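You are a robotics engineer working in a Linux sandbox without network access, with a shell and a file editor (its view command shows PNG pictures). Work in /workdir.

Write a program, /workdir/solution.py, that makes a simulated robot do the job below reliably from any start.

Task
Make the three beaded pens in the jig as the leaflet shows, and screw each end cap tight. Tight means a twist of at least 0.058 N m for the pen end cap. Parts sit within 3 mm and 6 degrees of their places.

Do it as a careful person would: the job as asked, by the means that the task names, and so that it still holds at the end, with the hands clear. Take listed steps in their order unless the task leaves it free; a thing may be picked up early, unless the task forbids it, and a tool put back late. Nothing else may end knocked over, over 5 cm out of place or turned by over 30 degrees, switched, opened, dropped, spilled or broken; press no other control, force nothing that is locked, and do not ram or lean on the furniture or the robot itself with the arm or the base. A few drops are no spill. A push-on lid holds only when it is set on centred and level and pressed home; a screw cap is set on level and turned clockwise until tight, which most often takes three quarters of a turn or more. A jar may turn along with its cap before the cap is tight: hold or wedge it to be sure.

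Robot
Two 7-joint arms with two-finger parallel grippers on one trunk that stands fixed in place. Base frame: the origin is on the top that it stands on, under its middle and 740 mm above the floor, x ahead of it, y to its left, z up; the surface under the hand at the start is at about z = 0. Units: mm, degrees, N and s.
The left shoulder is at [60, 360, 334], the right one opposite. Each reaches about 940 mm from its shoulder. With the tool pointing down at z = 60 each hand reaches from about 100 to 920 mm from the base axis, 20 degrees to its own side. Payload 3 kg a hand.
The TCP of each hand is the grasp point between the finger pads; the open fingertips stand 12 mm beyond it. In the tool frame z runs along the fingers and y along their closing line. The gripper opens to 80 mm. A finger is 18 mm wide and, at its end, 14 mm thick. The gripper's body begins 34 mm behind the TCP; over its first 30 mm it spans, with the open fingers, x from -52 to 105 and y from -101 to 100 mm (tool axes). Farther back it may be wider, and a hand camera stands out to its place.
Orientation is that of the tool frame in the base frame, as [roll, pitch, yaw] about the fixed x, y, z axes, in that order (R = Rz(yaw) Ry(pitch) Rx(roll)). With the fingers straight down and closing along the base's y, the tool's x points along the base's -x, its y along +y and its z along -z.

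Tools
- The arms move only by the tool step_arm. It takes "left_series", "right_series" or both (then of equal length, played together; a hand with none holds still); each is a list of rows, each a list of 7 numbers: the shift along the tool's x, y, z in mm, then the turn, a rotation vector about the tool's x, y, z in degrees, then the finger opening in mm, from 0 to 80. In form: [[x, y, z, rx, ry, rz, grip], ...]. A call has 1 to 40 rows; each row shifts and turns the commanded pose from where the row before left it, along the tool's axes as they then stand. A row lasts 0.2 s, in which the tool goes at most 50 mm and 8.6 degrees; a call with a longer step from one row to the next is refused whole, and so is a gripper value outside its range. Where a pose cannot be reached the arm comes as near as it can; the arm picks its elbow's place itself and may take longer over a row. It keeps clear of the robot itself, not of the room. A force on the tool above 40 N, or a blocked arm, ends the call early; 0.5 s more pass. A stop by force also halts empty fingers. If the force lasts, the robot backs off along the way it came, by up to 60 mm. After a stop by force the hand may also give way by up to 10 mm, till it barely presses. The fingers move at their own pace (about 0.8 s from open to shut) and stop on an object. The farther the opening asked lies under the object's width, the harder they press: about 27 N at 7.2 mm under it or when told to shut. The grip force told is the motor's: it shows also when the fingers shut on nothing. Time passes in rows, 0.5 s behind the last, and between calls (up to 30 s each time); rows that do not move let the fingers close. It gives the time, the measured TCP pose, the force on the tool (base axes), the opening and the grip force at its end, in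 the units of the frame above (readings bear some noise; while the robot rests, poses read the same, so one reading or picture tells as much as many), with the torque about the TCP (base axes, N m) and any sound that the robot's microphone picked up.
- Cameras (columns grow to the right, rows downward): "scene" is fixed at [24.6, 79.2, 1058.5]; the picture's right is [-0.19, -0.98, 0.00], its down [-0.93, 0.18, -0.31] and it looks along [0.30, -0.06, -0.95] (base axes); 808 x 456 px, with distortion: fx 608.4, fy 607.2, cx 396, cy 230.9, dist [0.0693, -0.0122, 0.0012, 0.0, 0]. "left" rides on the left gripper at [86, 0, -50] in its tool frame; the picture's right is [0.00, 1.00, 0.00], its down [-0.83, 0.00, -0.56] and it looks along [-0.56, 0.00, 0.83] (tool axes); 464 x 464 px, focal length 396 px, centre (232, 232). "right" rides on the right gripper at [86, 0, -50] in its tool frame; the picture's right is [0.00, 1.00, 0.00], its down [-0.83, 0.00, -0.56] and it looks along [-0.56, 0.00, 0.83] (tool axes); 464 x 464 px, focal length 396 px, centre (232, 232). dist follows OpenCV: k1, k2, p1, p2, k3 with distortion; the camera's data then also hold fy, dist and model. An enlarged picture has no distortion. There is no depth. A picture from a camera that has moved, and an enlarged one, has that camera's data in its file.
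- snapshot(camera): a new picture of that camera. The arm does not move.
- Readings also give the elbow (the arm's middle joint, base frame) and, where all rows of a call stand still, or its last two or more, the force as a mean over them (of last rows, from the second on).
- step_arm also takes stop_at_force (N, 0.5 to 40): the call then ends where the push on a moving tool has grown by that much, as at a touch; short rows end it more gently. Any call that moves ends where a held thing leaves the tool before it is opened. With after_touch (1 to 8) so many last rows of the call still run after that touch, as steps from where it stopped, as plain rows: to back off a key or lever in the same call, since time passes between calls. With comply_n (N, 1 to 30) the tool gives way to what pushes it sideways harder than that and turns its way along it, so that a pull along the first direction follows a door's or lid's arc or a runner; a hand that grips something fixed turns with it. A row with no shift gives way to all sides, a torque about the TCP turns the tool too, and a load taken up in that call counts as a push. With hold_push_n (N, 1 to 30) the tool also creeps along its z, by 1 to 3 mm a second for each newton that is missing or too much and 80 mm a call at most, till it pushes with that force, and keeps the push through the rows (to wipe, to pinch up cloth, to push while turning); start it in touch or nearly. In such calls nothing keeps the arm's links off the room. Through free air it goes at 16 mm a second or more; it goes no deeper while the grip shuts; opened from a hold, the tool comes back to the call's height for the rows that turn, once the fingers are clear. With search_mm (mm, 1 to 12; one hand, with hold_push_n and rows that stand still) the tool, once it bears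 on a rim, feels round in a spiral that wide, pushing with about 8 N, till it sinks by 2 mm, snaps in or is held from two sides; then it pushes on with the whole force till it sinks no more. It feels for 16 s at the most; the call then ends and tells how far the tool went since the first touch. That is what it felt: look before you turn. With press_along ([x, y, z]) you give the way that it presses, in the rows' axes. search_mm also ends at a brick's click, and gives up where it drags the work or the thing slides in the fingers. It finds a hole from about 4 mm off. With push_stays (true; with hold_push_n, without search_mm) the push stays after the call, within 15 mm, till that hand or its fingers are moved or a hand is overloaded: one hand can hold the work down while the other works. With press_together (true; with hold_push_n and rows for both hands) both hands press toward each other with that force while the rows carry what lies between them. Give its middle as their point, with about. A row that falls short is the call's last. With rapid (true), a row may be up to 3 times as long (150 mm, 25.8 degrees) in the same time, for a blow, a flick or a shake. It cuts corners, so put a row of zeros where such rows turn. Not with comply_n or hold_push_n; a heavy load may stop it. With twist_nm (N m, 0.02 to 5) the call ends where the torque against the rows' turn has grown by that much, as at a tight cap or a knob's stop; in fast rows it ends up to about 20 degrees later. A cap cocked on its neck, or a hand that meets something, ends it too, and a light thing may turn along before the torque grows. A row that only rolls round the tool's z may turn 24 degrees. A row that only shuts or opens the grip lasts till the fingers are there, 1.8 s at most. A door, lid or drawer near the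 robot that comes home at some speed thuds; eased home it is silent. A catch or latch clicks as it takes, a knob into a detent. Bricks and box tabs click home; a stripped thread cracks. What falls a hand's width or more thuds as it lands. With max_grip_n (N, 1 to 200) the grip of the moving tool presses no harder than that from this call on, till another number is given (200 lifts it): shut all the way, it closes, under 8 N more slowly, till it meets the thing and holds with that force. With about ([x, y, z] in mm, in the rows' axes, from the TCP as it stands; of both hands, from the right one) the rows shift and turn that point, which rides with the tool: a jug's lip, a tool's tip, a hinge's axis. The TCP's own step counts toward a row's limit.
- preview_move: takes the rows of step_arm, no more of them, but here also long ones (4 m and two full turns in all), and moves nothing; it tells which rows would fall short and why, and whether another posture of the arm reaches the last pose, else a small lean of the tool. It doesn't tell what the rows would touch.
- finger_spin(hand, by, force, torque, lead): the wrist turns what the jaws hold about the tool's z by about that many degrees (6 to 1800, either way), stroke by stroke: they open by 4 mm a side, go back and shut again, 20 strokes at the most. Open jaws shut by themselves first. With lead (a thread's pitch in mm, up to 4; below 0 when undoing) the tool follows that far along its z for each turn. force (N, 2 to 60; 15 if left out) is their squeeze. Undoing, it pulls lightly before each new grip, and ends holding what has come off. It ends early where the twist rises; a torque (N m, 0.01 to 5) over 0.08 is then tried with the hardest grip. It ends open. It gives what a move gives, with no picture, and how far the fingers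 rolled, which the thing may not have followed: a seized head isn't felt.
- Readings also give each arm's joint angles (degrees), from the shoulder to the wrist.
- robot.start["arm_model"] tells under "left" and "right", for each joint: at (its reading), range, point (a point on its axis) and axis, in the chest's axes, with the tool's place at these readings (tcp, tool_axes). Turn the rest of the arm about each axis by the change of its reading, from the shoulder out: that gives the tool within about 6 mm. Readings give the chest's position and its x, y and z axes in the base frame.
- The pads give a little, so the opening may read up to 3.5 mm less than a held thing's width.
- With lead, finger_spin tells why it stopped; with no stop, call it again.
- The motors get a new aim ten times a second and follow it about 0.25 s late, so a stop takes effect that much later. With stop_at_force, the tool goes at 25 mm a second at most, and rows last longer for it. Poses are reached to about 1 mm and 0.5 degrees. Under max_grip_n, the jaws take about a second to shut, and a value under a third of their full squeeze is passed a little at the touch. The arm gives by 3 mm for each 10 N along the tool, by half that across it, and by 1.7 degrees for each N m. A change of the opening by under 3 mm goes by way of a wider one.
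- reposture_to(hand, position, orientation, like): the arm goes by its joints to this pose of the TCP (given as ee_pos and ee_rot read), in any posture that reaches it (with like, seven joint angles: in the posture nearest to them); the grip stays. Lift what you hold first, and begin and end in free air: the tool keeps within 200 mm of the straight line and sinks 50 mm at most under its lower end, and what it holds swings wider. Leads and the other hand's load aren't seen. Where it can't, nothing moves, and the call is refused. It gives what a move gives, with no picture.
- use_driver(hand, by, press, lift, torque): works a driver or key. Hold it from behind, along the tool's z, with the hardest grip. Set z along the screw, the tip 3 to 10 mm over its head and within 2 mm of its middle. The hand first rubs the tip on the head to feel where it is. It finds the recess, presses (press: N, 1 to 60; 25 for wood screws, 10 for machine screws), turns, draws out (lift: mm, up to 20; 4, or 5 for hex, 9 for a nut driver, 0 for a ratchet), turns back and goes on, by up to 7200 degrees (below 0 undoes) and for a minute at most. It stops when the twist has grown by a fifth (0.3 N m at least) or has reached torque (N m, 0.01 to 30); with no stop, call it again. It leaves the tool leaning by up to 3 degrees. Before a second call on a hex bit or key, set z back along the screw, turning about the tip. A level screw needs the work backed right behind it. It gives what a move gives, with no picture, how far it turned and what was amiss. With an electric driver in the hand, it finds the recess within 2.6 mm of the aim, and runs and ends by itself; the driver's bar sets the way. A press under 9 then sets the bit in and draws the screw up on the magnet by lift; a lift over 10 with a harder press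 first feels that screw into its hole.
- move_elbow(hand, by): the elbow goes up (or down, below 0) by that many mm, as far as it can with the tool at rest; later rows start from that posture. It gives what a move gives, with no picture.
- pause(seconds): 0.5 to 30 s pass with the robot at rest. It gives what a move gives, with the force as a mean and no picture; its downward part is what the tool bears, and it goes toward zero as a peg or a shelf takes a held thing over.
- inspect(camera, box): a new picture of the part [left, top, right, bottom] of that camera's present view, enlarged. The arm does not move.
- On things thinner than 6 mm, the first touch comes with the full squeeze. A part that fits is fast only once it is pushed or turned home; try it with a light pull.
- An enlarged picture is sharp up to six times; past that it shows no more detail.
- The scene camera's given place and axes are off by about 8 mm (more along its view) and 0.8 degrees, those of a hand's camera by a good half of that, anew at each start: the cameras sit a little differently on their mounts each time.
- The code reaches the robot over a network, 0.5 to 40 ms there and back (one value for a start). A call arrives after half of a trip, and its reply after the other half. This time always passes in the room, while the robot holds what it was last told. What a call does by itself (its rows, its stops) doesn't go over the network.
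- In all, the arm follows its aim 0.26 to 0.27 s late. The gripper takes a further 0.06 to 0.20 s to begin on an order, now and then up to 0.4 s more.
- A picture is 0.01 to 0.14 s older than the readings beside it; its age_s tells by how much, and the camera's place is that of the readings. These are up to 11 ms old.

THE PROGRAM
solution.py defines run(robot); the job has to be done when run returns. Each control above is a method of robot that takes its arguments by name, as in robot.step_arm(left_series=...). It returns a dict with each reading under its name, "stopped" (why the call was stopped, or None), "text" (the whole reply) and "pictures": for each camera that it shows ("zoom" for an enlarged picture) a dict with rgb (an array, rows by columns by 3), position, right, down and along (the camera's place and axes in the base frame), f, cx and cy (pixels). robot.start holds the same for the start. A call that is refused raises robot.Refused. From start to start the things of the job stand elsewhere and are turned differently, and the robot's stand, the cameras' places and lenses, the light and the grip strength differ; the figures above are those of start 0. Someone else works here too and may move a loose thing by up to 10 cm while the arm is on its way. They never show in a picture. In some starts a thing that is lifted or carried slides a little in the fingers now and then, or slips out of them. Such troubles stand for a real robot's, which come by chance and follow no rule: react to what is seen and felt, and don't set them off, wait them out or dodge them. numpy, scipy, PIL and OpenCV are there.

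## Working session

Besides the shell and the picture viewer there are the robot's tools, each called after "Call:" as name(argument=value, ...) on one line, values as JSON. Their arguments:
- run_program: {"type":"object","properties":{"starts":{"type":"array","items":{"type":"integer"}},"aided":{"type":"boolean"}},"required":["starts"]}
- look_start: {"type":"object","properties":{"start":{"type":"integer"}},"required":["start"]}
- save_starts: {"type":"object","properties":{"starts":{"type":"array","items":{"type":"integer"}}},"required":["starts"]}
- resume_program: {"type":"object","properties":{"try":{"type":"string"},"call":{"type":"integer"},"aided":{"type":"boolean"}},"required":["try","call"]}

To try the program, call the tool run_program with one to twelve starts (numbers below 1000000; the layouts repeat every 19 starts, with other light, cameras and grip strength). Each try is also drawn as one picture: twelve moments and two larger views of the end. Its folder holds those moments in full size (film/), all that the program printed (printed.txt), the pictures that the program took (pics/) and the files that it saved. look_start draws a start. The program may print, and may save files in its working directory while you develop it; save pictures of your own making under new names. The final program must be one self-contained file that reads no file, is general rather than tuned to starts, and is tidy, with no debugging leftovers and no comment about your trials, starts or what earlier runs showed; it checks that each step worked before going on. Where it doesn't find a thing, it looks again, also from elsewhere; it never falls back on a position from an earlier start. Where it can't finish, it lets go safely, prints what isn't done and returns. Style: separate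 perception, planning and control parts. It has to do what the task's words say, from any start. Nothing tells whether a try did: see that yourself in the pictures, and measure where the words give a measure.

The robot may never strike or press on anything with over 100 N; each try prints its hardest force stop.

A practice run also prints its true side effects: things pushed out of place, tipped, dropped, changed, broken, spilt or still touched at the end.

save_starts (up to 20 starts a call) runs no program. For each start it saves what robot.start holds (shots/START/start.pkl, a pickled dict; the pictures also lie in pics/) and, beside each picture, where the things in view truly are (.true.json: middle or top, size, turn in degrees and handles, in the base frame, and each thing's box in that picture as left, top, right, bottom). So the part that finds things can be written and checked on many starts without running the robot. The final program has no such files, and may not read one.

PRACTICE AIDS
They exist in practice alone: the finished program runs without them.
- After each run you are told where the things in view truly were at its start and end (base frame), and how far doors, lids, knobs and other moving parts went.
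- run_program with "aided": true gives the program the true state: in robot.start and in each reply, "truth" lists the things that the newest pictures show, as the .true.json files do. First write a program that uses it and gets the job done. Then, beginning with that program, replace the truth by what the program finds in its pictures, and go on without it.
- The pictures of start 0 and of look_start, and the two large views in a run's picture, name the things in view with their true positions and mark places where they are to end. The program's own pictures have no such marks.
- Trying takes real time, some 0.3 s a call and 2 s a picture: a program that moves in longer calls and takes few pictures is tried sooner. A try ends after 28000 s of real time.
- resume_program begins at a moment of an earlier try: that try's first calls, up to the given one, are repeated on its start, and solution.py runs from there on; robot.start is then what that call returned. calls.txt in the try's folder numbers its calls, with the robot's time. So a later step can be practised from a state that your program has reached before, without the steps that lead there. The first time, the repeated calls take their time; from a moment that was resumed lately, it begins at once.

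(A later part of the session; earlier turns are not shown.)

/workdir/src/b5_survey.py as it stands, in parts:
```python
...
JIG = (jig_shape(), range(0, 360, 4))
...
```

Call:
run_program(starts=[0,2,5,11], aided=true)

```text
start 0: the program ran to its end; ended at 1763 s after 1665 calls; force stops 0; side effects: none; picture: runs/016_start0/film.png
truly, at the start (base frame, mm): pen beading jig middle [335.0, 10.0, 24.0], turned -90.0 degrees; pink pen barrel middle [380.0, -225.0, 77.0], turned -90.0 degrees; round green bead middle [211.0, 199.0, 7.0], turned 166.0 degrees; daisy bead middle [447.0, 333.0, 11.0], turned -155.0 degrees; round pink bead middle [189.0, 296.0, 7.0], turned -101.0 degrees; teal pen barrel middle [380.0, -285.0, 77.0], turned -90.0 degrees; round orange bead middle [220.0, 130.0, 7.0], turned 119.0 degrees; wooden barrel bead middle [195.0, -9.0, 11.0], turned 16.0 degrees; round blue bead middle [344.0, 284.0, 15.0], turned -63.0 degrees; black pen barrel middle [380.0, -165.0, 77.0], turned -90.0 degrees; round red bead middle [390.0, 422.0, 7.0], turned 56.0 degrees; gold lantern bead middle [213.0, 395.0, 11.0], turned -13.0 degrees; round purple bead middle [416.0, 111.0, 7.0], turned -123.0 degrees; pen end cap middle [260.0, 2.0, 8.0], turned -157.0 degrees; pen end cap middle [205.0, -112.0, 8.0], turned 154.0 degrees; pen end cap middle [460.0, -444.0, 8.0], turned 122.0 degrees
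truly, at the end (base frame, mm): pen beading jig middle [335.0, 10.0, 24.0], turned -90.0 degrees; pink pen barrel middle [343.0, 70.0, 81.0], turned -28.0 degrees; round green bead middle [343.0, 71.0, 99.0], turned 113.0 degrees; daisy bead middle [343.0, 70.0, 118.0], turned -90.0 degrees; teal pen barrel middle [343.0, 10.0, 81.0], turned 29.0 degrees; round orange bead middle [344.0, 10.0, 99.0], turned 9.0 degrees; wooden barrel bead middle [344.0, 10.0, 118.0], turned 98.0 degrees; round blue bead middle [344.0, 10.0, 136.0], turned 74.0 degrees; black pen barrel middle [344.0, -49.0, 81.0], turned -150.0 degrees; round red bead middle [345.0, -48.0, 99.0], turned -6.0 degrees; round purple bead middle [416.0, 111.0, 7.0], turned -123.0 degrees; pen end cap middle [260.0, 2.0, 8.0], turned -157.0 degrees; pen end cap middle [205.0, -112.0, 8.0], turned 154.0 degrees; pen end cap middle [343.0, 10.0, 151.0], turned 153.0 degrees

start 2: the program ran to its end; ended at 1632 s after 1901 calls; force stops 0; side effects: none; picture: runs/016_start2/film.png
truly, at the start (base frame, mm): pen beading jig middle [239.0, -44.0, 24.0], turned 103.0 degrees; pink pen barrel middle [380.0, -275.0, 77.0], turned -90.0 degrees; round green bead middle [292.0, 343.0, 7.0], turned 24.0 degrees; daisy bead middle [198.0, 188.0, 11.0], turned -161.0 degrees; round pink bead middle [339.0, -41.0, 7.0], turned -174.0 degrees; teal pen barrel middle [380.0, -335.0, 77.0], turned -90.0 degrees; round orange bead middle [196.0, 289.0, 7.0], turned -39.0 degrees; wooden barrel bead middle [209.0, 134.0, 11.0], turned 65.0 degrees; round blue bead middle [424.0, -6.0, 7.0], turned -27.0 degrees; black pen barrel middle [380.0, -215.0, 77.0], turned -90.0 degrees;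 round red bead middle [239.0, 377.0, 7.0], turned -77.0 degrees; gold lantern bead middle [180.0, 242.0, 11.0], turned -114.0 degrees; round purple bead middle [373.0, 251.0, 15.0], turned 62.0 degrees; pen end cap middle [396.0, -81.0, 8.0], turned -123.0 degrees; pen end cap middle [304.0, -253.0, 16.0], turned 103.0 degrees; pen end cap middle [534.0, -363.0, 8.0], turned 38.0 degrees
truly, at the end (base frame, mm): pen beading jig middle [239.0, -44.0, 24.0], turned 103.0 degrees; pink pen barrel middle [245.0, -104.0, 81.0], turned -22.0 degrees; round green bead middle [246.0, -104.0, 99.0], turned -38.0 degrees; daisy bead middle [198.0, 188.0, 11.0], turned -161.0 degrees; round pink bead middle [339.0, -41.0, 7.0], turned -174.0 degrees; teal pen barrel middle [231.0, -46.0, 81.0], turned 43.0 degrees; round orange bead middle [196.0, 289.0, 7.0], turned -39.0 degrees; wooden barrel bead middle [209.0, 134.0, 11.0], turned 65.0 degrees; round blue bead middle [424.0, -6.0, 7.0], turned -27.0 degrees; black pen barrel middle [218.0, 13.0, 81.0], turned 39.0 degrees; round red bead middle [239.0, 377.0, 7.0], turned -77.0 degrees; gold lantern bead middle [180.0, 242.0, 11.0], turned -114.0 degrees; round purple bead middle [373.0, 251.0, 15.0], turned 62.0 degrees; pen end cap middle [396.0, -81.0, 8.0], turned -123.0 degrees; pen end cap middle [304.0, -253.0, 16.0], turned 103.0 degrees; pen end cap middle [534.0, -363.0, 8.0], turned 38.0 degrees

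start 5: the program ran to its end; ended at 1943 s after 1456 calls; force stops 0; side effects: none; picture: runs/016_start5/film.png
truly, at the start (base frame, mm): pen beading jig middle [335.0, 10.0, 24.0], turned -90.0 degrees; pink pen barrel middle [380.0, -225.0, 77.0], turned -90.0 degrees; round green bead middle [248.0, -27.0, 7.0], turned 118.0 degrees; daisy bead middle [238.0, 286.0, 19.0], turned -65.0 degrees; round pink bead middle [182.0, -54.0, 7.0], turned -166.0 degrees; teal pen barrel middle [380.0, -285.0, 77.0], turned -90.0 degrees; round orange bead middle [206.0, 38.0, 7.0], turned 170.0 degrees; wooden barrel bead middle [214.0, 209.0, 11.0], turned -97.0 degrees; round blue bead middle [413.0, 91.0, 7.0], turned 40.0 degrees; black pen barrel middle [380.0, -165.0, 77.0], turned -90.0 degrees; round red bead middle [266.0, 194.0, 15.0], turned 92.0 degrees; gold lantern bead middle [312.0, 185.0, 19.0], turned 146.0 degrees; round purple bead middle [195.0, 116.0, 7.0], turned -87.0 degrees; pen end cap middle [255.0, 10.0, 8.0], turned 58.0 degrees; pen end cap middle [353.0, -365.0, 8.0], turned 111.0 degrees; pen end cap middle [491.0, -317.0, 8.0], turned -68.0 degrees
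truly, at the end (base frame, mm): pen beading jig middle [335.0, 10.0, 24.0], turned -91.0 degrees; pink pen barrel middle [344.0, 70.0, 81.0], turned -30.0 degrees; round green bead middle [344.0, 69.0, 99.0], turned 173.0 degrees; daisy bead middle [238.0, 286.0, 19.0], turned -65.0 degrees; teal pen barrel middle [343.0, 10.0, 81.0], turned -144.0 degrees; round orange bead middle [343.0, 11.0, 99.0], turned 167.0 degrees; wooden barrel bead middle [342.0, 9.0, 118.0], turned 13.0 degrees; round blue bead middle [343.0, 9.0, 136.0], turned 157.0 degrees; black pen barrel middle [342.0, -50.0, 81.0], turned 154.0 degrees; round red bead middle [343.0, -49.0, 99.0], turned 110.0 degrees; gold lantern bead middle [342.0, -51.0, 118.0], turned -65.0 degrees; round purple bead middle [342.0, -50.0, 136.0], turned 153.0 degrees; pen end cap middle [255.0, 10.0, 8.0], turned 58.0 degrees; pen end cap middle [342.0, -50.0, 151.0], turned -87.0 degrees; pen end cap middle [343.0, 9.0, 151.0], turned -129.0 degrees

start 11: the program ran to its end; ended at 2066 s after 1835 calls; force stops 0; side effects: none; picture: runs/016_start11/film.png
truly, at the start (base frame, mm): pen beading jig middle [335.0, -40.0, 24.0], turned -90.0 degrees; pink pen barrel middle [380.0, -275.0, 77.0], turned -90.0 degrees; round green bead middle [237.0, 82.0, 7.0], turned 14.0 degrees; daisy bead middle [219.0, 300.0, 11.0], turned -165.0 degrees; round pink bead middle [279.0, 368.0, 7.0], turned -37.0 degrees; teal pen barrel middle [380.0, -335.0, 77.0], turned -90.0 degrees; round orange bead middle [193.0, 240.0, 7.0], turned 79.0 degrees; wooden barrel bead middle [421.0, 146.0, 19.0], turned 61.0 degrees; round blue bead middle [218.0, 151.0, 7.0], turned -159.0 degrees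; black pen barrel middle [380.0, -215.0, 77.0], turned -90.0 degrees; round red bead middle [203.0, 24.0, 7.0], turned 159.0 degrees; gold lantern bead middle [181.0, 202.0, 11.0], turned 115.0 degrees; round purple bead middle [361.0, 103.0, 15.0], turned -143.0 degrees; pen end cap middle [243.0, -35.0, 8.0], turned 100.0 degrees; pen end cap middle [311.0, -302.0, 16.0], turned -155.0 degrees; pen end cap middle [507.0, -470.0, 8.0], turned 146.0 degrees
truly, at the end (base frame, mm): pen beading jig middle [335.0, -40.0, 24.0], turned -90.0 degrees; pink pen barrel middle [179.0, 92.0, 69.0], turned -14.0 degrees; round green bead middle [237.0, 82.0, 7.0], turned 14.0 degrees; daisy bead middle [219.0, 300.0, 11.0], turned -165.0 degrees; round pink bead middle [279.0, 368.0, 7.0], turned -37.0 degrees; teal pen barrel middle [343.0, -40.0, 81.0], turned 33.0 degrees; round orange bead middle [193.0, 240.0, 7.0], turned 79.0 degrees; wooden barrel bead middle [421.0, 146.0, 19.0], turned 61.0 degrees; round blue bead middle [218.0, 151.0, 7.0], turned -159.0 degrees; black pen barrel middle [343.0, -100.0, 81.0], turned -22.0 degrees; round red bead middle [342.0, -99.0, 99.0], turned 176.0 degrees; gold lantern bead middle [343.0, -101.0, 118.0], turned -61.0 degrees; round purple bead middle [343.0, -100.0, 136.0], turned 57.0 degrees; pen end cap middle [243.0, -35.0, 8.0], turned 100.0 degrees; pen end cap middle [311.0, -302.0, 16.0], turned -155.0 degrees; pen end cap middle [343.0, -100.0, 151.0], turned 140.0 degrees
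```

```bash
cd /workdir; for s in 0 2 5 11; do echo "== $s"; cut -c1-200 runs/016_start$s/printed.txt | grep -v '^ *$'; grep -E "END|Trace" runs/016_start$s/log.txt; done; grep -v -E "measure_socket 0..s 1v" runs/016_start0/log.txt | cut -c1-175 | sed -n '38,135p'
```

```text
== 0
white daisy bead: no way to grip it was found
white daisy bead: no way to grip it was found
Not done: the gold lantern bead is not on the black pen; the pink round bead is not on the pink pen; the purple round bead is not on the black pen; the chrome end cap is not on the pink pen; the chrom
1126  1763 END real 2508 cpu 319
== 2
green round bead: no way to grip it was found
red round bead: the arm was stopped on its way
red round bead: the arm was stopped on its way
red round bead: the arm was stopped on its way
red round bead: the arm was stopped on its way
red round bead: the arm was stopped on its way
Not done: the orange round bead is not on the teal pen; the red round bead is not on the black pen; the white daisy bead is not on the pink pen; the brown wooden bead is not on the teal pen; the gold 
1083  1632 END real 2457 cpu 418
== 5
white daisy bead: the arm was stopped on its way
white daisy bead: the arm was stopped on its way
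white daisy bead: the arm was stopped on its way
white daisy bead: the arm was stopped on its way
white daisy bead: the arm was stopped on its way
white daisy bead: the arm was stopped on its way
white daisy bead: the arm was stopped on its way
white daisy bead: the arm was stopped on its way
chrome end cap: the arm was stopped on its way
chrome end cap: the arm was stopped on its way
chrome end cap: the arm was stopped on its way
chrome end cap: the arm was stopped on its way
Not done: the white daisy bead is not on the pink pen; the pink round bead is not on the pink pen; the chrome end cap is not on the pink pen; the teal pen's cap is not proved tight; the black pen's ca
1250  1943 END real 3536 cpu 160
== 11
pink barrel: it would not go on
Not done: the pink barrel is not on the pink pen; the green round bead is not on the pink pen; the orange round bead is not on the teal pen; the white daisy bead is not on the pink pen; the brown wood
1439  2066 END real 3053 cpu 322
 219   352   #59 measure_socket 0.2s 2v  [343.1 -49.6  48.3] lean 0.0 yaw 0.7 sup 0.74 moved [-0.2  0.2  0.3]
 220   352   #60 measure_load 0.2s sup 0.58 at [-0.4 -0.1 46.5] axis [   0    0 -100] moved [ 0.1 -0.1 -0.6] <black barrel err [0.3 0.3 0.5] yaw 150 tilt 0>
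 222   357   #61 measure_load 0.2s sup 0.65 at [ 0.1 -0.2 46. ] axis [  -1    0 -100] moved [ 0.5 -0.2 -1.1] <black barrel err [-0.4 -0.3  1.4] yaw -152 tilt 0>
 222   357 enter goal [343.  -49.9 127.5] yaw 40 tilt 0 mouth [343.1 -49.6  48.3]
 230   369   STOP right step_arm stopped in row 11 (right hand): the force on the tool changed by as mu {} [344.3 -48.  128. ] F [1.0, -0.9, 0.1]
 230   369  enter -> True [1.2 1.9 0.5] F [1.0, -0.9, 0.1]
 236   377   #62 measure_barrel 1.3s 2v barrel [343.8 -49.3  81.3] lean 1.1 yaw -2.6 sup 0.68 tip [344.9 -48.6 150.3] <black barrel err [-0.2  0.7  0.3] yaw -150 tilt 1>
 236   377 fit ======== green round bead -> pink  real 466 cpu 61
 240   387   #63 measure_part 0.7s 2v round bead [211.4 199.3   7.4] lean 0.0 yaw -0.1 sup 0.80 hsv [146.7899932861328, 0.6499999761581421, 0.47999998927116394] <green bead er
 247   396   #64 measure_again 0.0s sup 0.73 moved [-0.4 -0.1  0. ] tip [-0.4 -0.1  0. ] <green bead err [0.  0.1 0.4] yaw 166 tilt 0>
 256   406   #65 measure_load 0.2s sup 0.75 at [ 0.4 -0.2  5.3] axis [   2    0 -100] moved [-0.  -0.2 -0.4] <green bead err [0.5 0.1 0.3] yaw 166 tilt 0>
 256   406  pick -> right [211.4 199.3  13.7] yaw 150 tilt 0 cost 0.0 direct True width 15.1 of 16.5 F 17.6 q [ 28  47  46 116 -53  41 -42]
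 260   414   #66 measure_barrel 1.2s 2v barrel [343.   70.3  80.8] lean 0.1 yaw 3.5 sup 0.70 tip [343.   70.2 149.8] <pink barrel err [-0.   0.3 -0.2] yaw -27 tilt 0>
 261   414   #67 measure_load 0.1s sup 0.73 at [ 0.5 -0.2  5.3] axis [   1    0 -100] moved [-0.  -0.2 -0.4] <green bead err [-0.2 -0.5  0.2] yaw 106 tilt 0>
 263   416   #68 measure_load 0.1s sup 0.73 at [ 0.4 -0.2  5.3] axis [   2    0 -100] moved [-0.  -0.2 -0.4] <green bead err [-0.1 -0.2  0.4] yaw 106 tilt 0>
 263   416 enter goal [342.8  70.7 127.1] yaw 90 tilt 0 mouth [343.   70.2 149.8]
 271   428  enter -> True [-0.3  0.6  0.1] F [0.0, 0.0, 0.0]
 275   433   #69 measure_seat 0.1s 1v  [342.8  71.2  98.9] lean 0.5 yaw -57.7 sup 0.71 <green bead err [ 0.8  0.2 -0.1] yaw 113 tilt 0>
 275   433 fit ======== orange round bead -> teal  real 534 cpu 66
 279   442   #70 measure_part 2.6s 2v round bead [220.4 130.2   7.6] lean 0.0 yaw -2.0 sup 0.83 hsv [31.3799991607666, 0.7400000095367432, 0.75] <orange bead err [0.4 0.2 0.6]
 286   454   #71 measure_again 0.0s sup 0.81 moved [ 0.1 -0.3 -0. ] tip [ 0.1 -0.3 -0. ] <orange bead err [ 0.5 -0.1  0.6] yaw 119 tilt 0>
 295   465   #72 measure_load 0.1s sup 0.74 at [-0.2 -0.2  5.6] axis [   2    0 -100] moved [-0.  -0.2  0. ] <orange bead err [0.2 0.3 0.7] yaw 119 tilt 0>
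 295   465  pick -> right [220.4 130.2  13.7] yaw 90 tilt 0 cost 0.0 direct True width 14.9 of 16.5 F 18.3 q [ 27  36  40 130 -48  30  15]
 299   471   #73 measure_barrel 1.3s 2v barrel [343.1  10.2  81.2] lean 0.1 yaw -4.5 sup 0.70 tip [343.2  10.1 150.2] <teal barrel err [0.1 0.2 0.2] yaw 29 tilt 0>
 300   471   #74 measure_load 0.1s sup 0.73 at [-0.2 -0.1  5.6] axis [   1    1 -100] moved [-0.  -0.1 -0. ] <orange bead err [ 0.6  0.7 -0.1] yaw 179 tilt 0>
 302   474   #75 measure_load 0.2s sup 0.76 at [-0.2 -0.1  5.6] axis [   1    1 -100] moved [-0.  -0.1 -0. ] <orange bead err [0.1 0.3 0.2] yaw 179 tilt 0>
 302   474 enter goal [343.3  10.  127.8] yaw 150 tilt 0 mouth [343.2  10.1 150.2]
 306   482  enter -> True [ 0.6 -0.5 -1.7] F [-0.6, 0.1, 0.7]
 310   487   #76 measure_seat 0.1s 1v  [343.3   9.9  98.8] lean 0.7 yaw 59.3 sup 0.76 <orange bead err [ 0.3 -0.1 -0.2] yaw 172 tilt 0>
 310   487 fit ======== red round bead -> black  real 600 cpu 72
 315   505   #77 measure_part 1.1s 2v round bead [390.3 422.    7.3] lean 0.0 yaw -2.4 sup 0.78 hsv [355.8900146484375, 0.8100000023841858, 0.5299999713897705] <red bead err [
 322   513   #78 measure_again 0.0s sup 0.74 moved [ 0.1 -0.   0. ] tip [ 0.1 -0.   0. ] <red bead err [0.5 0.  0.3] yaw 56 tilt 0>
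 331   524   #79 measure_load 0.1s sup 0.71 at [ 0.2 -0.2  6. ] axis [   1    0 -100] moved [-0.  -0.2 -0.1] <red bead err [ 0.8  0.1 -0.1] yaw 56 tilt 1>
 331   524  pick -> left [390.3 422.   13.7] yaw -30 tilt 0 cost 0.0 direct True width 15.2 of 16.4 F 21.9 q [-32  12  13 164 -31   5 -18]
 335   532   #80 measure_barrel 1.1s 2v barrel [344.  -49.6  80.9] lean 1.1 yaw 3.4 sup 0.74 tip [345.1 -48.9 149.9] <black barrel err [-0.   0.4 -0.1] yaw -150 tilt 1>
 336   532   #81 measure_load 0.1s sup 0.80 at [ 0.2 -0.1  6.1] axis [   1    0 -100] moved [-0.  -0.1 -0. ] <red bead err [ 0.9 -0.4  0.5] yaw -4 tilt 0>
 338   535   #82 measure_load 0.1s sup 0.81 at [ 0.2 -0.2  6.1] axis [   1    0 -100] moved [-0.  -0.2 -0. ] <red bead err [ 0.5 -0.3 -0.5] yaw -4 tilt 1>
 338   535 enter goal [344.8 -49.4 128. ] yaw -90 tilt 0 mouth [345.1 -48.9 149.9]
 342   542  enter -> True [0.9 0.4 1.8] F [0.8, 0.0, 0.1]
 346   548   #83 measure_seat 0.1s 1v  [345.7 -49.5  97.7] lean 1.3 yaw -62.5 sup 0.68 <red bead err [ 0.7 -1.5 -1.3] yaw -6 tilt 2>
 346   548 fit ======== white daisy bead -> pink  real 661 cpu 77
 350   556   #84 measure_part 2.0s 2v daisy bead [447.5 333.2  11. ] lean 0.0 yaw 24.4 sup 0.69 hsv [224.0, 0.029999999329447746, 0.8600000143051147] <daisy bead err [0.5 0.2 
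 350   556 recover SETBACK <run_path>.Setback: no way to grip it was found
 356   569   #85 measure_part 2.6s 2v daisy bead [447.6 333.2  10.8] lean 0.0 yaw 24.9 sup 0.57 hsv [280.0, 0.009999999776482582, 0.8700000047683716] <daisy bead err [ 0.6  0.
 356   569 recover SETBACK <run_path>.Setback: no way to grip it was found
 362   583   #86 measure_part 2.4s 2v daisy bead [447.6 333.2  11.1] lean 0.0 yaw 24.7 sup 0.71 hsv [214.2899932861328, 0.029999999329447746, 0.8700000047683716] <daisy bead e
 365   592   #87 measure_again 0.0s sup 0.64 moved [0.1 0.1 0. ] tip [0.2 0.1 0. ] <daisy bead err [0.7 0.3 0.1] yaw -155 tilt 0>
 374   602   #88 measure_load 0.1s sup 0.69 at [-5.6 -0.2  2.9] axis [ 41   0 -91] moved [-0.  -0.2 -0.2] <daisy bead err [ 0.7  0.3 -0. ] yaw -156 tilt 0>
 374   602  pick -> left [451.4 335.   16.3] yaw -155 tilt 24 cost 3.8 direct True width 10.0 of 9.6 F 21.5 q [ -71   37   63  153 -118   39  -61]
 378   610   #89 measure_barrel 1.1s 2v barrel [343.1  70.3  80.7] lean 0.1 yaw 3.3 sup 0.74 tip [343.1  70.3 149.7] <pink barrel err [ 0.1  0.3 -0.3] yaw -27 tilt 0>
 379   610   #90 measure_load 0.1s sup 0.74 at [-5.6 -0.1  2.9] axis [ 41   0 -91] moved [-0.  -0.1 -0.2] <daisy bead err [ 0.3  0.3 -0.4] yaw -95 tilt 24>
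 381   614   #91 measure_load 0.1s sup 0.74 at [-5.6 -0.1  2.9] axis [ 41   0 -91] moved [-0.  -0.1 -0.2] <daisy bead err [ 0.7  0.  -0.1] yaw -90 tilt 0>
 381   614 enter goal [343.3  74.2 140.6] yaw -90 tilt 24 mouth [343.1  70.3 149.7]
 389   625  enter -> True [-0.  -0.1 -0.2] F [1.2, 0.6, 0.2]
 393   630   #92 measure_seat 0.1s 1v  [343.7  70.6 117.4] lean 0.5 yaw 90.6 sup 0.68 <daisy bead err [ 0.7 -0.4 -0.6] yaw -90 tilt 0>
 393   630 fit ======== brown wooden bead -> teal  real 762 cpu 90
 397   639   #93 measure_part 1.0s 2v wooden bead [195.5  -8.7  11. ] lean 0.0 yaw 3.0 sup 0.79 hsv [21.899999618530273, 0.6600000262260437, 0.1899999976158142] <wooden barrel
 404   648   #94 measure_again 0.0s sup 0.60 moved [-0.2 -0.2 -0. ] tip [-0.2 -0.2 -0. ] <wooden barrel bead err [0.3 0.1 0. ] yaw 16 tilt 0>
 413   659   #95 measure_load 0.1s sup 0.87 at [ 0.6 -0.1  1.7] axis [   2   -1 -100] moved [-0.  -0.1 -0.7] <wooden barrel bead err [0.2 0.5 0.5] yaw 16 tilt 0>
 413   659  pick -> left [195.5  -8.7  14. ] yaw -120 tilt 0 cost 0.0 direct True width 16.9 of 18.0 F 21.1 q [-55 -25 136 151  58  20 -92]
 417   666   #96 measure_barrel 0.9s 2v barrel [343.1  10.1  80.9] lean 0.2 yaw -2.1 sup 0.76 tip [343.3  10.1 149.9] <teal barrel err [ 0.1  0.1 -0.1] yaw 29 tilt 0>
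 418   666   #97 measure_load 0.1s sup 0.81 at [ 0.6 -0.1  1.7] axis [   2    0 -100] moved [-0.  -0.1 -0.7] <wooden barrel bead err [0.3 0.3 0.3] yaw 76 tilt 0>
 420   669   #98 measure_load 0.1s sup 0.82 at [ 0.6 -0.1  1.7] axis [   2    0 -100] moved [-0.  -0.1 -0.7] <wooden barrel bead err [-0.2  0.   0.2] yaw 76 tilt 0>
 420   669 enter goal [343.6   9.6 123.6] yaw -60 tilt 0 mouth [343.3  10.1 149.9]
 428   680  enter -> True [-0.6  0.8  1.1] F [-0.8, -1.0, -0.4]
 432   685   #99 measure_seat 0.1s 1v  [342.8  10.4 117.1] lean 0.3 yaw 62.7 sup 0.73 <wooden barrel bead err [ 0.8 -0.6 -0.9] yaw 76 tilt 0>
 432   685 fit ======== gold lantern bead -> black  real 832 cpu 95
 433   693   NOWAY right [ 250. -600.  450.] yaw -50 tilt 0 -> [250.1 388.3 113.6] yaw -10 tilt 20 [-76 -49  17 141  13  86 -16]
 433   693   NOWAY right [ 250. -600.  450.] yaw -50 tilt 0 -> [237.3 366.  113.6] yaw 130 tilt -20 [-76 -49  17 141  13  86 -16]
 433   693   NOWAY right [ 250. -600.  450.] yaw -50 tilt 0 -> [245.7 376.  113.6] yaw 150 tilt -20 [-76 -49  17 141  13  86 -16]
 433   693   NOWAY right [ 250. -600.  450.] yaw -50 tilt 0 -> [234.1 337.  179.4] yaw 110 tilt -20 [-76 -49  17 141  13  86 -16]
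 433   693   NOWAY right [ 250. -600.  450.] yaw -50 tilt 0 -> [273.7 384.2 179.4] yaw -10 tilt 20 [-76 -49  17 141  13  86 -16]
 433   693   NOWAY right [ 250. -600.  450.] yaw -50 tilt 0 -> [250.1 388.3 113.6] yaw -10 tilt 20 [-76 -49  17 141  13  86 -16]
 433   693   NOWAY right [ 250. -600.  450.] yaw -50 tilt 0 -> [237.3 366.  113.6] yaw 130 tilt -20 [-76 -49  17 141  13  86 -16]
 433   693   NOWAY right [ 250. -600.  450.] yaw -50 tilt 0 -> [245.7 376.  113.6] yaw 150 tilt -20 [-76 -49  17 141  13  86 -16]
 433   693   NOWAY right [ 250. -600.  450.] yaw -50 tilt 0 -> [234.1 337.  179.4] yaw 110 tilt -20 [-76 -49  17 141  13  86 -16]
 433   693   NOWAY right [ 250. -600.  450.] yaw -50 tilt 0 -> [273.7 384.2 179.4] yaw -10 tilt 20 [-76 -49  17 141  13  86 -16]
 433   693   NOWAY right [ 250. -600.  450.] yaw -50 tilt 0 -> [250.1 388.3 113.6] yaw -10 tilt 20 [-76 -49  17 141  13  86 -16]
 433   693   NOWAY right [ 250. -600.  450.] yaw -50 tilt 0 -> [237.3 366.  113.6] yaw 130 tilt -20 [-76 -49  17 141  13  86 -16]
 433   693   NOWAY right [ 250. -600.  450.] yaw -50 tilt 0 -> [245.7 376.  113.6] yaw 150 tilt -20 [-76 -49  17 141  13  86 -16]
 433   693   NOWAY right [ 250. -600.  450.] yaw -50 tilt 0 -> [234.1 337.  179.4] yaw 110 tilt -20 [-76 -49  17 141  13  86 -16]
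 433   693   NOWAY right [ 250. -600.  450.] yaw -50 tilt 0 -> [273.7 384.2 179.4] yaw -10 tilt 20 [-76 -49  17 141  13  86 -16]
 433   693   NOWAY right [ 250. -600.  450.] yaw -50 tilt 0 -> [270.  346.2 291.8] yaw 120 tilt 5 [-76 -49  17 141  13  86 -16]
 433   693   NOWAY right [ 250. -600.  450.] yaw -50 tilt 0 -> [300.3 371.6 291.8] yaw 140 tilt 5 [-76 -49  17 141  13  86 -16]
 433   693   NOWAY right [ 250. -600.  450.] yaw -50 tilt 0 -> [230.3 474.7 311.3] yaw 240 tilt 20 [-76 -49  17 141  13  86 -16]
 439   708   #100 find_small_parts 0.4s 
 439   708 sweep_table (0, 0, 0)
 515   788   #101 measure_barrel 0.7s 2v barrel [ 379.4 -283.1   76.2] lean 1.5 yaw 3.3 sup 0.08 tip [ 378.8 -281.3  145.2] <black barrel err [  35.4 -234.1   -4.8] yaw -150 t
 515   788   #102 measure_barrel 0.6s 2v barrel [ 380.6 -225.8   78.6] lean 1.7 yaw -7.3 sup 0.10 tip [ 382.6 -225.9  147.5] <black barrel err [  36.6 -176.8   -2.4] yaw -150 
 515   788   #103 measure_barrel 0.8s 3v barrel [ 381.8 -165.4   76.1] lean 3.4 yaw 25.1 sup 0.10 tip [ 385.7 -166.6  145. ] <black barrel err [  37.8 -116.4   -4.9] yaw -150 
 515   788   #104 find_small_parts 27.8s rou0.69(275,237) rou0.69(189,296) rou0.67(396,349) rou0.65(345,284) rou0.62(416,111) end0.59(205,-112) end0.53(260,2) end0.52(460,-444
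 515   788 sweep_table (35, -45, 0)
 591   895   #105 measure_barrel 0.9s 3v barrel [ 382.1 -283.8   76.2] lean 2.5 yaw 3.5 sup 0.06 tip [ 385.  -283.   145.1] <black barrel err [  38.1 -234.8   -4.8] yaw -150 t
 591   895   #106 measure_barrel 0.6s 2v barrel [ 381.4 -224.6   77.4] lean 1.6 yaw -5.7 sup 0.07 tip [ 382.9 -223.4  146.4] <black barrel err [  37.4 -175.6   -3.6] yaw -150 
 591   895   #107 measure_barrel 0.8s 3v barrel [ 380.9 -164.2   75.7] lean 0.5 yaw -0.7 sup 0.08 tip [ 380.9 -163.6  144.7] <black barrel err [  36.9 -115.2   -5.3] yaw -150 
 591   895   #108 find_small_parts 29.1s rou0.79(395,349) rou0.72(344,284) rou0.70(275,237) rou0.66(189,296) end0.59(204,-112) end0.59(460,-444) rou0.58(416,111) lan0.57(214,3
 591   895   NOWAY right [434.4  85.6 331.8] yaw -45 tilt 5 -> [251.1 391.4 114. ] yaw -5 tilt 20 [-58 -40  91 108  46  78  64]
 591   895   NOWAY right [434.4  85.6 331.8] yaw -45 tilt 5 -> [247.7 378.8 114. ] yaw -25 tilt 20 [-58 -40  91 108  46  78  64]
```

```bash
cd /workdir && cat > lg.sh <<'E'
#!/bin/bash
# lg.sh RUN [grep pattern]: the notable lines
grep -E "${2:-====|SETBACK|NOWAY|STOP|spin|twist|tighten|enter -> False|JIG|sweep|END|Trace|set_down}" runs/$1/log.txt | grep -v "the force on the tool changed by as" | sed 's/<run_path>.//; s/stopped in //; s/ step_arm//' | cut -c1-${3:-170} | awk '{k=$1 $3; if(k==p){n++; if(n>0) next} else n=0; p=k; print}'
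E
chmod +x lg.sh; ./lg.sh 016_start0 | sed -n '12,200p' | cut -c1-150| head -50; ./lg.sh 016_start2 | head -32
```

```text
 432   685 fit ======== gold lantern bead -> black  real 832 cpu 95
 433   693   NOWAY right [ 250. -600.  450.] yaw -50 tilt 0 -> [250.1 388.3 113.6] yaw -10 tilt 20 [-76 -49  17 141  13  86 -16]
 439   708 sweep_table (0, 0, 0)
 515   788 sweep_table (35, -45, 0)
 591   895   NOWAY right [434.4  85.6 331.8] yaw -45 tilt 5 -> [251.1 391.4 114. ] yaw -5 tilt 20 [-58 -40  91 108  46  78  64]
 591   895 sweep_table (-35, 45, 0)
 667  1007   NOWAY right [364.4  -4.4 331.8] yaw -45 tilt 5 -> [250.6 391.1 113.9] yaw -5 tilt 20 [-39 -57  69 129  56  87  52]
 667  1007 fit ======== pink round bead -> pink  real 1383 cpu 203
 667  1007   NOWAY right [364.4  -4.4 331.8] yaw -45 tilt 5 -> [192.1 258.3 109.4] yaw 95 tilt -20 [-39 -57  69 129  56  87  52]
 679  1052 sweep_table (0, 0, 0)
 756  1135 sweep_table (35, -45, 0)
 832  1242   NOWAY right [434.4  85.6 331.8] yaw -45 tilt 5 -> [192.6 258.2 110.3] yaw 95 tilt -20 [-58 -29  96 110  35  71  71]
 832  1242 sweep_table (-35, 45, 0)
 908  1352   NOWAY right [364.3  -4.4 331.7] yaw -45 tilt 5 -> [192.3 258.5 109.4] yaw 95 tilt -20 [-36 -52  68 130  52  84  55]
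 908  1352 fit ======== blue round bead -> teal  real 1919 cpu 307
 940  1433 fit ======== chrome end cap -> teal  real 1977 cpu 311
 975  1494 tighten teal
 992  1582   spin 1160.0 7 [342.9   9.5 153.4]
 993  1618   STOP right finger_spin the twist at the wrist rose to the torque asked for {} [343.1  10.3 153.5] F [-0.1, -0.3, -0.1]
 993  1618   spin 242.0 4 [343.1  10.3 153.5]
1040  1670   twist -0.004 yaw 117.5 ading jig -90 en barrel 23 ange bead 3 rrel bead 92 blue bead 69 n end cap 147
1089  1718   twist 0.056 yaw 109.5 ading jig -90 en barrel 15 ange bead -5 rrel bead 84 blue bead 61 n end cap 140
1122  1751   twist 0.071 yaw 106.5 ading jig -90 en barrel 12 ange bead -8 rrel bead 81 blue bead 58 n end cap 137
1125  1755  tighten -> True
1126  1763 END real 2508 cpu 319
   0     0 sweep_table (0, 0, 0)
 125   190 fit ======== pink barrel -> pink  real 261 cpu 46
 164   259 fit ======== teal barrel -> teal  real 343 cpu 52
 205   321 fit ======== black barrel -> black  real 410 cpu 58
 243   379 fit ======== green round bead -> pink  real 481 cpu 64
 248   400   NOWAY left [304.8 378.7 110.9] yaw -110 tilt -20 -> [292.4 345.9  38.7] yaw -90 tilt 0 [ -44  -19   39  174   48   42 -159]
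 248   400 recover SETBACK Setback: no way to grip it was found
 254   414   NOWAY left [305.2 307.5 110.6] yaw -70 tilt 20 -> [292.5 346.1  38.7] yaw -90 tilt 0 [ 13 -14   5 174 -25  36 -30]
 280   458 fit ======== orange round bead -> teal  real 578 cpu 73
 282   470   NOWAY right [ 250. -600.  450.] yaw -50 tilt 0 -> [195.6 288.5 117.2] yaw 130 tilt 0 [-38 -47 -10 142  -7  85   6]
 294   485 sweep_table (0, 0, 0)
 370   566 sweep_table (35, -45, 0)
 446   672   NOWAY right [434.4  85.6 331.8] yaw -45 tilt 5 -> [195.8 288.8 118.5] yaw 135 tilt 0 [-16  14  69 112 -10  63 102]
 446   672 sweep_table (-35, 45, 0)
 522   783   NOWAY right [364.4  -4.4 331.8] yaw -45 tilt 5 -> [196.1 288.2 119.9] yaw 135 tilt 0 [-31 -43  67 131  45  76  60]
 522   783 fit ======== red round bead -> black  real 1196 cpu 187
 522   783   NOWAY right [364.4  -4.4 331.8] yaw -45 tilt 5 -> [239.3 377.8 118.4] yaw 55 tilt 0 [-31 -43  67 131  45  76  60]
 534   836 sweep_table (0, 0, 0)
 536   843   STOP right  {'right hand out of reach, approached as far as the arm can': 'row 4 (row 4: the arm is stretched; short by 4.0 mm and 0.0 degrees)'} [281.8 325.
 536   843 recover SETBACK Setback: the arm was stopped on its way
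 538   848   NOWAY right [281.8 325.2 388.5] yaw -0 tilt 34 -> [265.7 450.  311.3] yaw 220 tilt 20 [ 52  57  36  29   4 108  77]
 550   863 sweep_table (0, 0, 0)
 552   868   STOP right  {'right hand out of reach, approached as far as the arm can': 'row 4 (row 4: the arm is stretched; short by 7.0 mm and 0.0 degrees)'} [279.1 326.
 552   868 recover SETBACK Setback: the arm was stopped on its way
 554   873   NOWAY right [279.1 326.7 388.8] yaw -0 tilt 34 -> [265.7 450.  311.3] yaw 220 tilt 20 [ 51  61  47  26  -7 109  79]
 566   888 sweep_table (0, 0, 0)
 568   893   STOP right  {'right hand out of reach, approached as far as the arm can': 'row 3 (row 3: the arm is stretched; short by 7.0 mm and 0.0 degrees)'} [282.  327.
 568   893 recover SETBACK Setback: the arm was stopped on its way
 570   898   NOWAY right [282.  327.  382.8] yaw 0 tilt 34 -> [265.7 450.  311.3] yaw 220 tilt 20 [ 49  62  53  28 -11 108  80]
 582   912 sweep_table (0, 0, 0)
 584   917   STOP right  {'right hand out of reach, approached as far as the arm can': 'row 4 (row 4: the arm is stretched; short by 7.0 mm and 0.0 degrees)'} [281.2 326.
 584   917 recover SETBACK Setback: the arm was stopped on its way
```

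```bash
cd /workdir && ./lg.sh 016_start5 "" 210| grep -v "SETBACK" | sed -n '7,12p;16,60p'; grep -v -E "measure_socket 0..s 1v" runs/016_start11/log.txt | cut -c1-165 | sed -n '10,48p'
```

```text
 330   514 fit ======== red round bead -> black  real 631 cpu 74
 369   570 fit ======== white daisy bead -> pink  real 691 cpu 79
 369   570   NOWAY right [343.2 -50.  174.3] yaw 60 tilt 0 -> [237.6 282.  122.2] yaw 40 tilt 0 [-73  10 119 152 -15  34  -1]
 373   580   NOWAY right [237.6 282.  122.2] yaw 200 tilt 0 -> [237.6 282.  122.2] yaw 40 tilt 0 [ 26  58  60  96 -56  62 -95]
 375   590 sweep_table (0, 0, 0)
 377   595   STOP right  {'right hand out of reach, approached as far as the arm can': 'row 1 (row 1: the arm would meet the other arm; short by 8.0 mm and 0.0 degrees)'} [237.6 280.4 134.2] F [-0.4, 0.7, 0.9]
 385   608   STOP right  {'right hand out of reach, approached as far as the arm can': 'row 1 (row 1: the arm would meet the other arm; short by 18.0 mm and 0.0 degrees)'} [239.5 278.1 220.2] F [-0.6, 0.2, 0.1]
 387   614 sweep_table (0, 0, 0)
 389   615   STOP right  {'right hand out of reach, approached as far as the arm can': 'row 1 (row 1: the arm would meet the other arm; short by 21.0 mm and 0.0 degrees)'} [239.9 278.3 220.5] F [0.2, 0.9, 0.0]
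 391   622 sweep_table (0, 0, 0)
 393   624   STOP right  {'right hand out of reach, approached as far as the arm can': 'row 1 (row 1: the arm would meet the other arm; short by 20.0 mm and 0.0 degrees)'} [240.3 278.3 220.7] F [-0.7, -0.1, 0.7
 395   629 sweep_table (0, 0, 0)
 397   630   STOP right  {'right hand out of reach, approached as far as the arm can': 'row 1 (row 1: the arm would meet the other arm; short by 21.0 mm and 0.0 degrees)'} [240.3 278.3 220.7] F [-0.3, 0.2, 0.3]
 399   635 sweep_table (0, 0, 0)
 401   637   STOP right  {'right hand out of reach, approached as far as the arm can': 'row 1 (row 1: the arm would meet the other arm; short by 21.0 mm and 0.0 degrees)'} [240.3 278.3 220.7] F [-0.4, 0.8, 0.0]
 403   642 sweep_table (0, 0, 0)
 405   643   STOP right  {'right hand out of reach, approached as far as the arm can': 'row 1 (row 1: the arm would meet the other arm; short by 20.0 mm and 0.0 degrees)'} [240.3 278.3 220.7] F [0.1, -0.3, 0.5]
 407   648 fit ======== brown wooden bead -> teal  real 788 cpu 88
 407   648   NOWAY right [240.3 278.3 220.7] yaw 19 tilt 0 -> [213.9 208.3 120.7] yaw 19 tilt 0 [ 20  98 108  93 -98 108  92]
 441   700 fit ======== gold lantern bead -> black  real 866 cpu 95
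 480   756 fit ======== blue round bead -> teal  real 935 cpu 101
 517   825 fit ======== purple round bead -> black  real 1007 cpu 106
 557   889 fit ======== chrome end cap -> teal  real 1079 cpu 110
 596   951 tighten teal
 613  1052   spin 1141.0 8 [343.4   9.7 154.4]
 614  1100   STOP right finger_spin the twist at the wrist rose to the torque asked for {} [343.5   9.7 154. ] F [-0.1, -0.4, -0.5]
 614  1100   spin 339.0 7 [343.5   9.7 154. ]
 661  1152   twist 0.002 yaw 117.4 en barrel -98 ange bead -151 rrel bead 60 blue bead -156 n end cap -89
 737  1225   twist 0.037 yaw 100.4 ading jig -90 en barrel -113 ange bead -164 rrel bead 43 blue bead -173 n end cap -104
 764  1253   twist 0.045 yaw 99.4 ading jig -90 en barrel -113 ange bead -165 rrel bead 42 blue bead -174 n end cap -105
 791  1280   twist 0.042 yaw 98.4 ading jig -90 en barrel -114 ange bead -165 rrel bead 41 blue bead -175 n end cap -105
 917  1400  tighten -> False
 917  1400 fit ======== chrome end cap -> black  real 2297 cpu 123
 921  1409   NOWAY right [ 353.1 -365.   118.4] yaw -6 tilt 0 -> [ 352.8 -365.1   38.7] yaw 45 tilt 0 [ 32 -16 -43 174 -31  22  25]
 922  1417   STOP right  {'right hand out of reach, approached as far as the arm can': 'row 13 (row 13: joint 4 at its end (1 is at the shoulder); short by 10.0 mm and 0.0 degrees)'} [ 353.6 -367.1   72.1] F [-
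 928  1429   NOWAY right [ 352.8 -365.1  116.9] yaw 110 tilt 0 -> [ 352.8 -364.9   38.7] yaw 45 tilt 0 [ 51 -26 -68 171 -54  29 -75]
 929  1439   STOP right  {'right hand out of reach, approached as far as the arm can': 'row 16 (row 16: joint 4 at its end (1 is at the shoulder); short by 10.0 mm and 0.0 degrees)'} [ 353.7 -361.8   72.4] F [0
 935  1450   NOWAY right [ 352.8 -364.9  117.2] yaw 110 tilt 0 -> [ 352.9 -365.1   38.7] yaw 45 tilt 0 [ 52 -26 -69 171 -55  30 -74]
 936  1460   STOP right  {'right hand out of reach, approached as far as the arm can': 'row 16 (row 16: joint 4 at its end (1 is at the shoulder); short by 10.0 mm and 0.0 degrees)'} [ 353.4 -365.3   71.9] F [-
 942  1471   NOWAY right [ 352.9 -365.1  117.5] yaw 110 tilt 0 -> [ 352.8 -365.1   38.7] yaw 45 tilt 0 [ 51 -25 -68 172 -54  29 -75]
 943  1480   STOP right  {'right hand out of reach, approached as far as the arm can': 'row 16 (row 16: joint 4 at its end (1 is at the shoulder); short by 10.0 mm and 0.0 degrees)'} [ 351.9 -363.8   73. ] F [-
 949  1491   NOWAY right [ 352.9 -365.1  117.3] yaw 110 tilt 0 -> [ 352.8 -364.8   38.7] yaw 45 tilt 0 [ 52 -25 -70 171 -55  29 -74]
 981  1542 tighten black
 996  1632   spin 1160.0 7 [343.  -50.5 154.4]
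 997  1688   STOP right finger_spin the twist at the wrist rose to the torque asked for {} [343.3 -50.6 154.2] F [0.4, -0.1, 0.0]
 997  1688   spin 497.0 7 [343.3 -50.6 154.2]
1041  1738   twist -0.006 yaw 112.6 en barrel -157  red bead 159 tern bead -16 rple bead -159 n end cap -39
1111  1806   twist 0.047 yaw 97.6 en barrel -171  red bead 144 tern bead -31 rple bead -173 n end cap -54
1249  1936  tighten -> False
1250  1943 END real 3536 cpu 160
 132   209   #42 measure_barrel 1.3s 2v barrel [ 380.7 -275.6   76.9] lean 0.0 yaw 0.5 sup 0.78 tip [ 380.6 -275.6  145.9] <pink barrel err [ 0.7 -0.6 -0.1] yaw -90 
 139   218   #43 measure_again 0.1s sup 0.64 moved [-0.1  0.4 -0. ] tip [-0.3  0.1 -0. ] <pink barrel err [ 0.6 -0.2 -0.1] yaw -90 tilt 0>
 143   225   #44 measure_load 0.2s sup 0.45 at [ 1.6  0.  59.9] axis [  -2    0 -100] moved [ 1.3  0.  10.9] <pink barrel err [-0.1 -1.1 10. ] yaw -90 tilt 0>
 143   225  pick -> right [ 380.7 -275.6  125.9] yaw 45 tilt 0 cost 0.0 direct True width 2.4 of 3.0 F 20.2 q [-25 -27  47 166  33  38 -53]
 147   236   #45 measure_socket 0.3s 2v  [343.4  19.2  48.4] lean 0.0 yaw 0.5 sup 0.74 moved [-0.2 -0.3  0.4]
 148   236   #46 measure_load 0.3s sup 0.30 at [-1.   0.1 56.9] axis [   3    0 -100] moved [-1.2  0.1  7.8] <pink barrel err [-0.6 -0.7 12.7] yaw 30 tilt 0>
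 150   238   #47 measure_load 0.3s sup 0.34 at [ 0.1  0.1 58. ] axis [   0    0 -100] moved [-0.2  0.1  8.9] <pink barrel err [-0.3 -0.2 11.2] yaw 31 tilt 2>
 152   240   #48 measure_load 0.3s sup 0.38 at [ 0.7  0.1 62. ] axis [  -1    0 -100] moved [ 0.4  0.1 12.9] <pink barrel err [ 0.2 -1.1  7.7] yaw 32 tilt 1>
 154   243   #49 measure_load 0.2s sup 0.40 at [ 2.   0.1 60.4] axis [  -4    0 -100] moved [ 1.8  0.1 11.4] <pink barrel err [ 1.5 -1.6  9.1] yaw 27 tilt 1>
 154   243 enter goal [342.9  19.8 143. ] yaw 162 tilt 0 mouth [343.4  19.2  48.4]
 162   254   STOP right step_arm stopped in row 9 (right hand): the force on the tool changed by as muc {} [338.   21.  150.6] F [0.7, -1.0, -0.1]
 167   264   STOP right step_arm stopped in row 9 (right hand): the force on the tool changed by as muc {} [341.9  21.1 150.6] F [0.6, -0.4, 0.1]
 176   277   STOP right step_arm stopped in row 9 (right hand): the force on the tool changed by as muc {} [340.2  22.6 150.5] F [0.6, -0.2, 0.9]
 185   290   STOP right step_arm stopped in row 8 (right hand): the force on the tool changed by as muc {} [338.5  22.8 151.9] F [1.4, 0.3, -1.6]
 194   303   STOP right step_arm stopped in row 9 (right hand): the force on the tool changed by as muc {} [337.3  21.6 153.2] F [0.9, 0.4, -1.8]
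 203   316   STOP right step_arm stopped in row 9 (right hand): the force on the tool changed by as muc {} [339.   18.6 150.4] F [0.2, 0.4, 1.7]
 212   329   STOP right step_arm stopped in row 9 (right hand): the force on the tool changed by as muc {} [340.8  19.  150.7] F [0.8, -0.5, 0.1]
 213   332  enter -> False [-2.3 -0.8 38.4] F [-0.5, 0.9, -1.0]
 217   338   #50 measure_socket 0.2s 2v  [343.4  19.4  48. ] lean 0.0 yaw 0.4 sup 0.71 moved [-0.1 -0.  -0. ]
 218   338   #51 measure_load 0.2s sup 0.45 at [ 3.7 -0.1 56.8] axis [  -7    0 -100] moved [ 3.4 -0.1  7.7] <pink barrel err [-1.8 -1.8 13.1] yaw -90 tilt 1>
 220   341   #52 measure_load 0.3s sup 0.49 at [ 3.9 -0.  60. ] axis [  -6    0 -100] moved [ 3.7 -0.  10.9] <pink barrel err [-2.5 -3.  10.1] yaw -86 tilt 3>
 222   342   #53 measure_load 0.2s sup 0.52 at [ 3.7  0.  60.2] axis [  -6    0 -100] moved [ 3.5  0.  11.1] <pink barrel err [-2.2 -3.3  9.4] yaw -83 tilt 3>
 222   342 enter goal [343.7  19.7 141.1] yaw 49 tilt -3 mouth [343.4  19.4  48. ]
 230   354   STOP right step_arm stopped in row 9 (right hand): the force on the tool changed by as muc {} [342.7  18.7 150.7] F [0.7, -0.1, 0.3]
 239   367   STOP right step_arm stopped in row 9 (right hand): the force on the tool changed by as muc {} [345.5  18.2 150.9] F [-0.3, 0.1, 0.8]
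 248   380   STOP right step_arm stopped in row 9 (right hand): the force on the tool changed by as muc {} [344.9  21.6 151. ] F [-0.3, 0.8, 0.5]
 257   393   STOP right step_arm stopped in row 8 (right hand): the force on the tool changed by as muc {} [342.9  20.6 150.7] F [-0.3, -0.1, 0.1]
 266   406   STOP right step_arm stopped in row 9 (right hand): the force on the tool changed by as muc {} [341.1  19.  150.9] F [0.3, 0.5, 0.6]
 275   418   STOP right step_arm stopped in row 8 (right hand): the force on the tool changed by as muc {} [342.1  17.7 150.7] F [1.0, -0.6, -0.3]
 284   431   STOP right step_arm stopped in row 9 (right hand): the force on the tool changed by as muc {} [343.9  16.7 150.8] F [-1.8, -0.4, 1.7]
 285   434  enter -> False [-0.1 -3.8 39.7] F [0.0, 0.4, -0.5]
 289   439   #54 measure_socket 0.2s 2v  [343.6  19.2  48.4] lean 0.0 yaw 0.5 sup 0.75 moved [ 0.1 -0.2  0.4]
 290   439   #55 measure_load 0.2s sup 0.36 at [ 0.9  0.2 59.7] axis [  -1    0 -100] moved [ 0.7  0.2 10.6] <pink barrel err [-1.7  0.  10.6] yaw 30 tilt 2>
 292   442   #56 measure_load 0.2s sup 0.36 at [ 0.6  0.1 59.8] axis [   0    0 -100] moved [ 0.3  0.1 10.7] <pink barrel err [-2.4 -0.3 10.2] yaw 25 tilt 2>
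 292   442 enter goal [342.7  19.9 140.7] yaw 164 tilt 0 mouth [343.6  19.2  48.4]
 296   450   STOP right step_arm stopped in row 8 (right hand): the force on the tool changed by as muc {} [342.6  19.6 150.9] F [0.5, 0.1, 1.0]
 305   463   STOP right step_arm stopped in row 8 (right hand): the force on the tool changed by as muc {} [345.1  20.2 150.8] F [-0.5, 0.8, 0.5]
 314   475   STOP right step_arm stopped in row 8 (right hand): the force on the tool changed by as muc {} [343.3  21.8 150.6] F [-0.1, -1.3, 0.9]
 323   488   STOP right step_arm stopped in row 8 (right hand): the force on the tool changed by as muc {} [342.5  21.2 151. ] F [-0.6, -1.1, 0.6]
```

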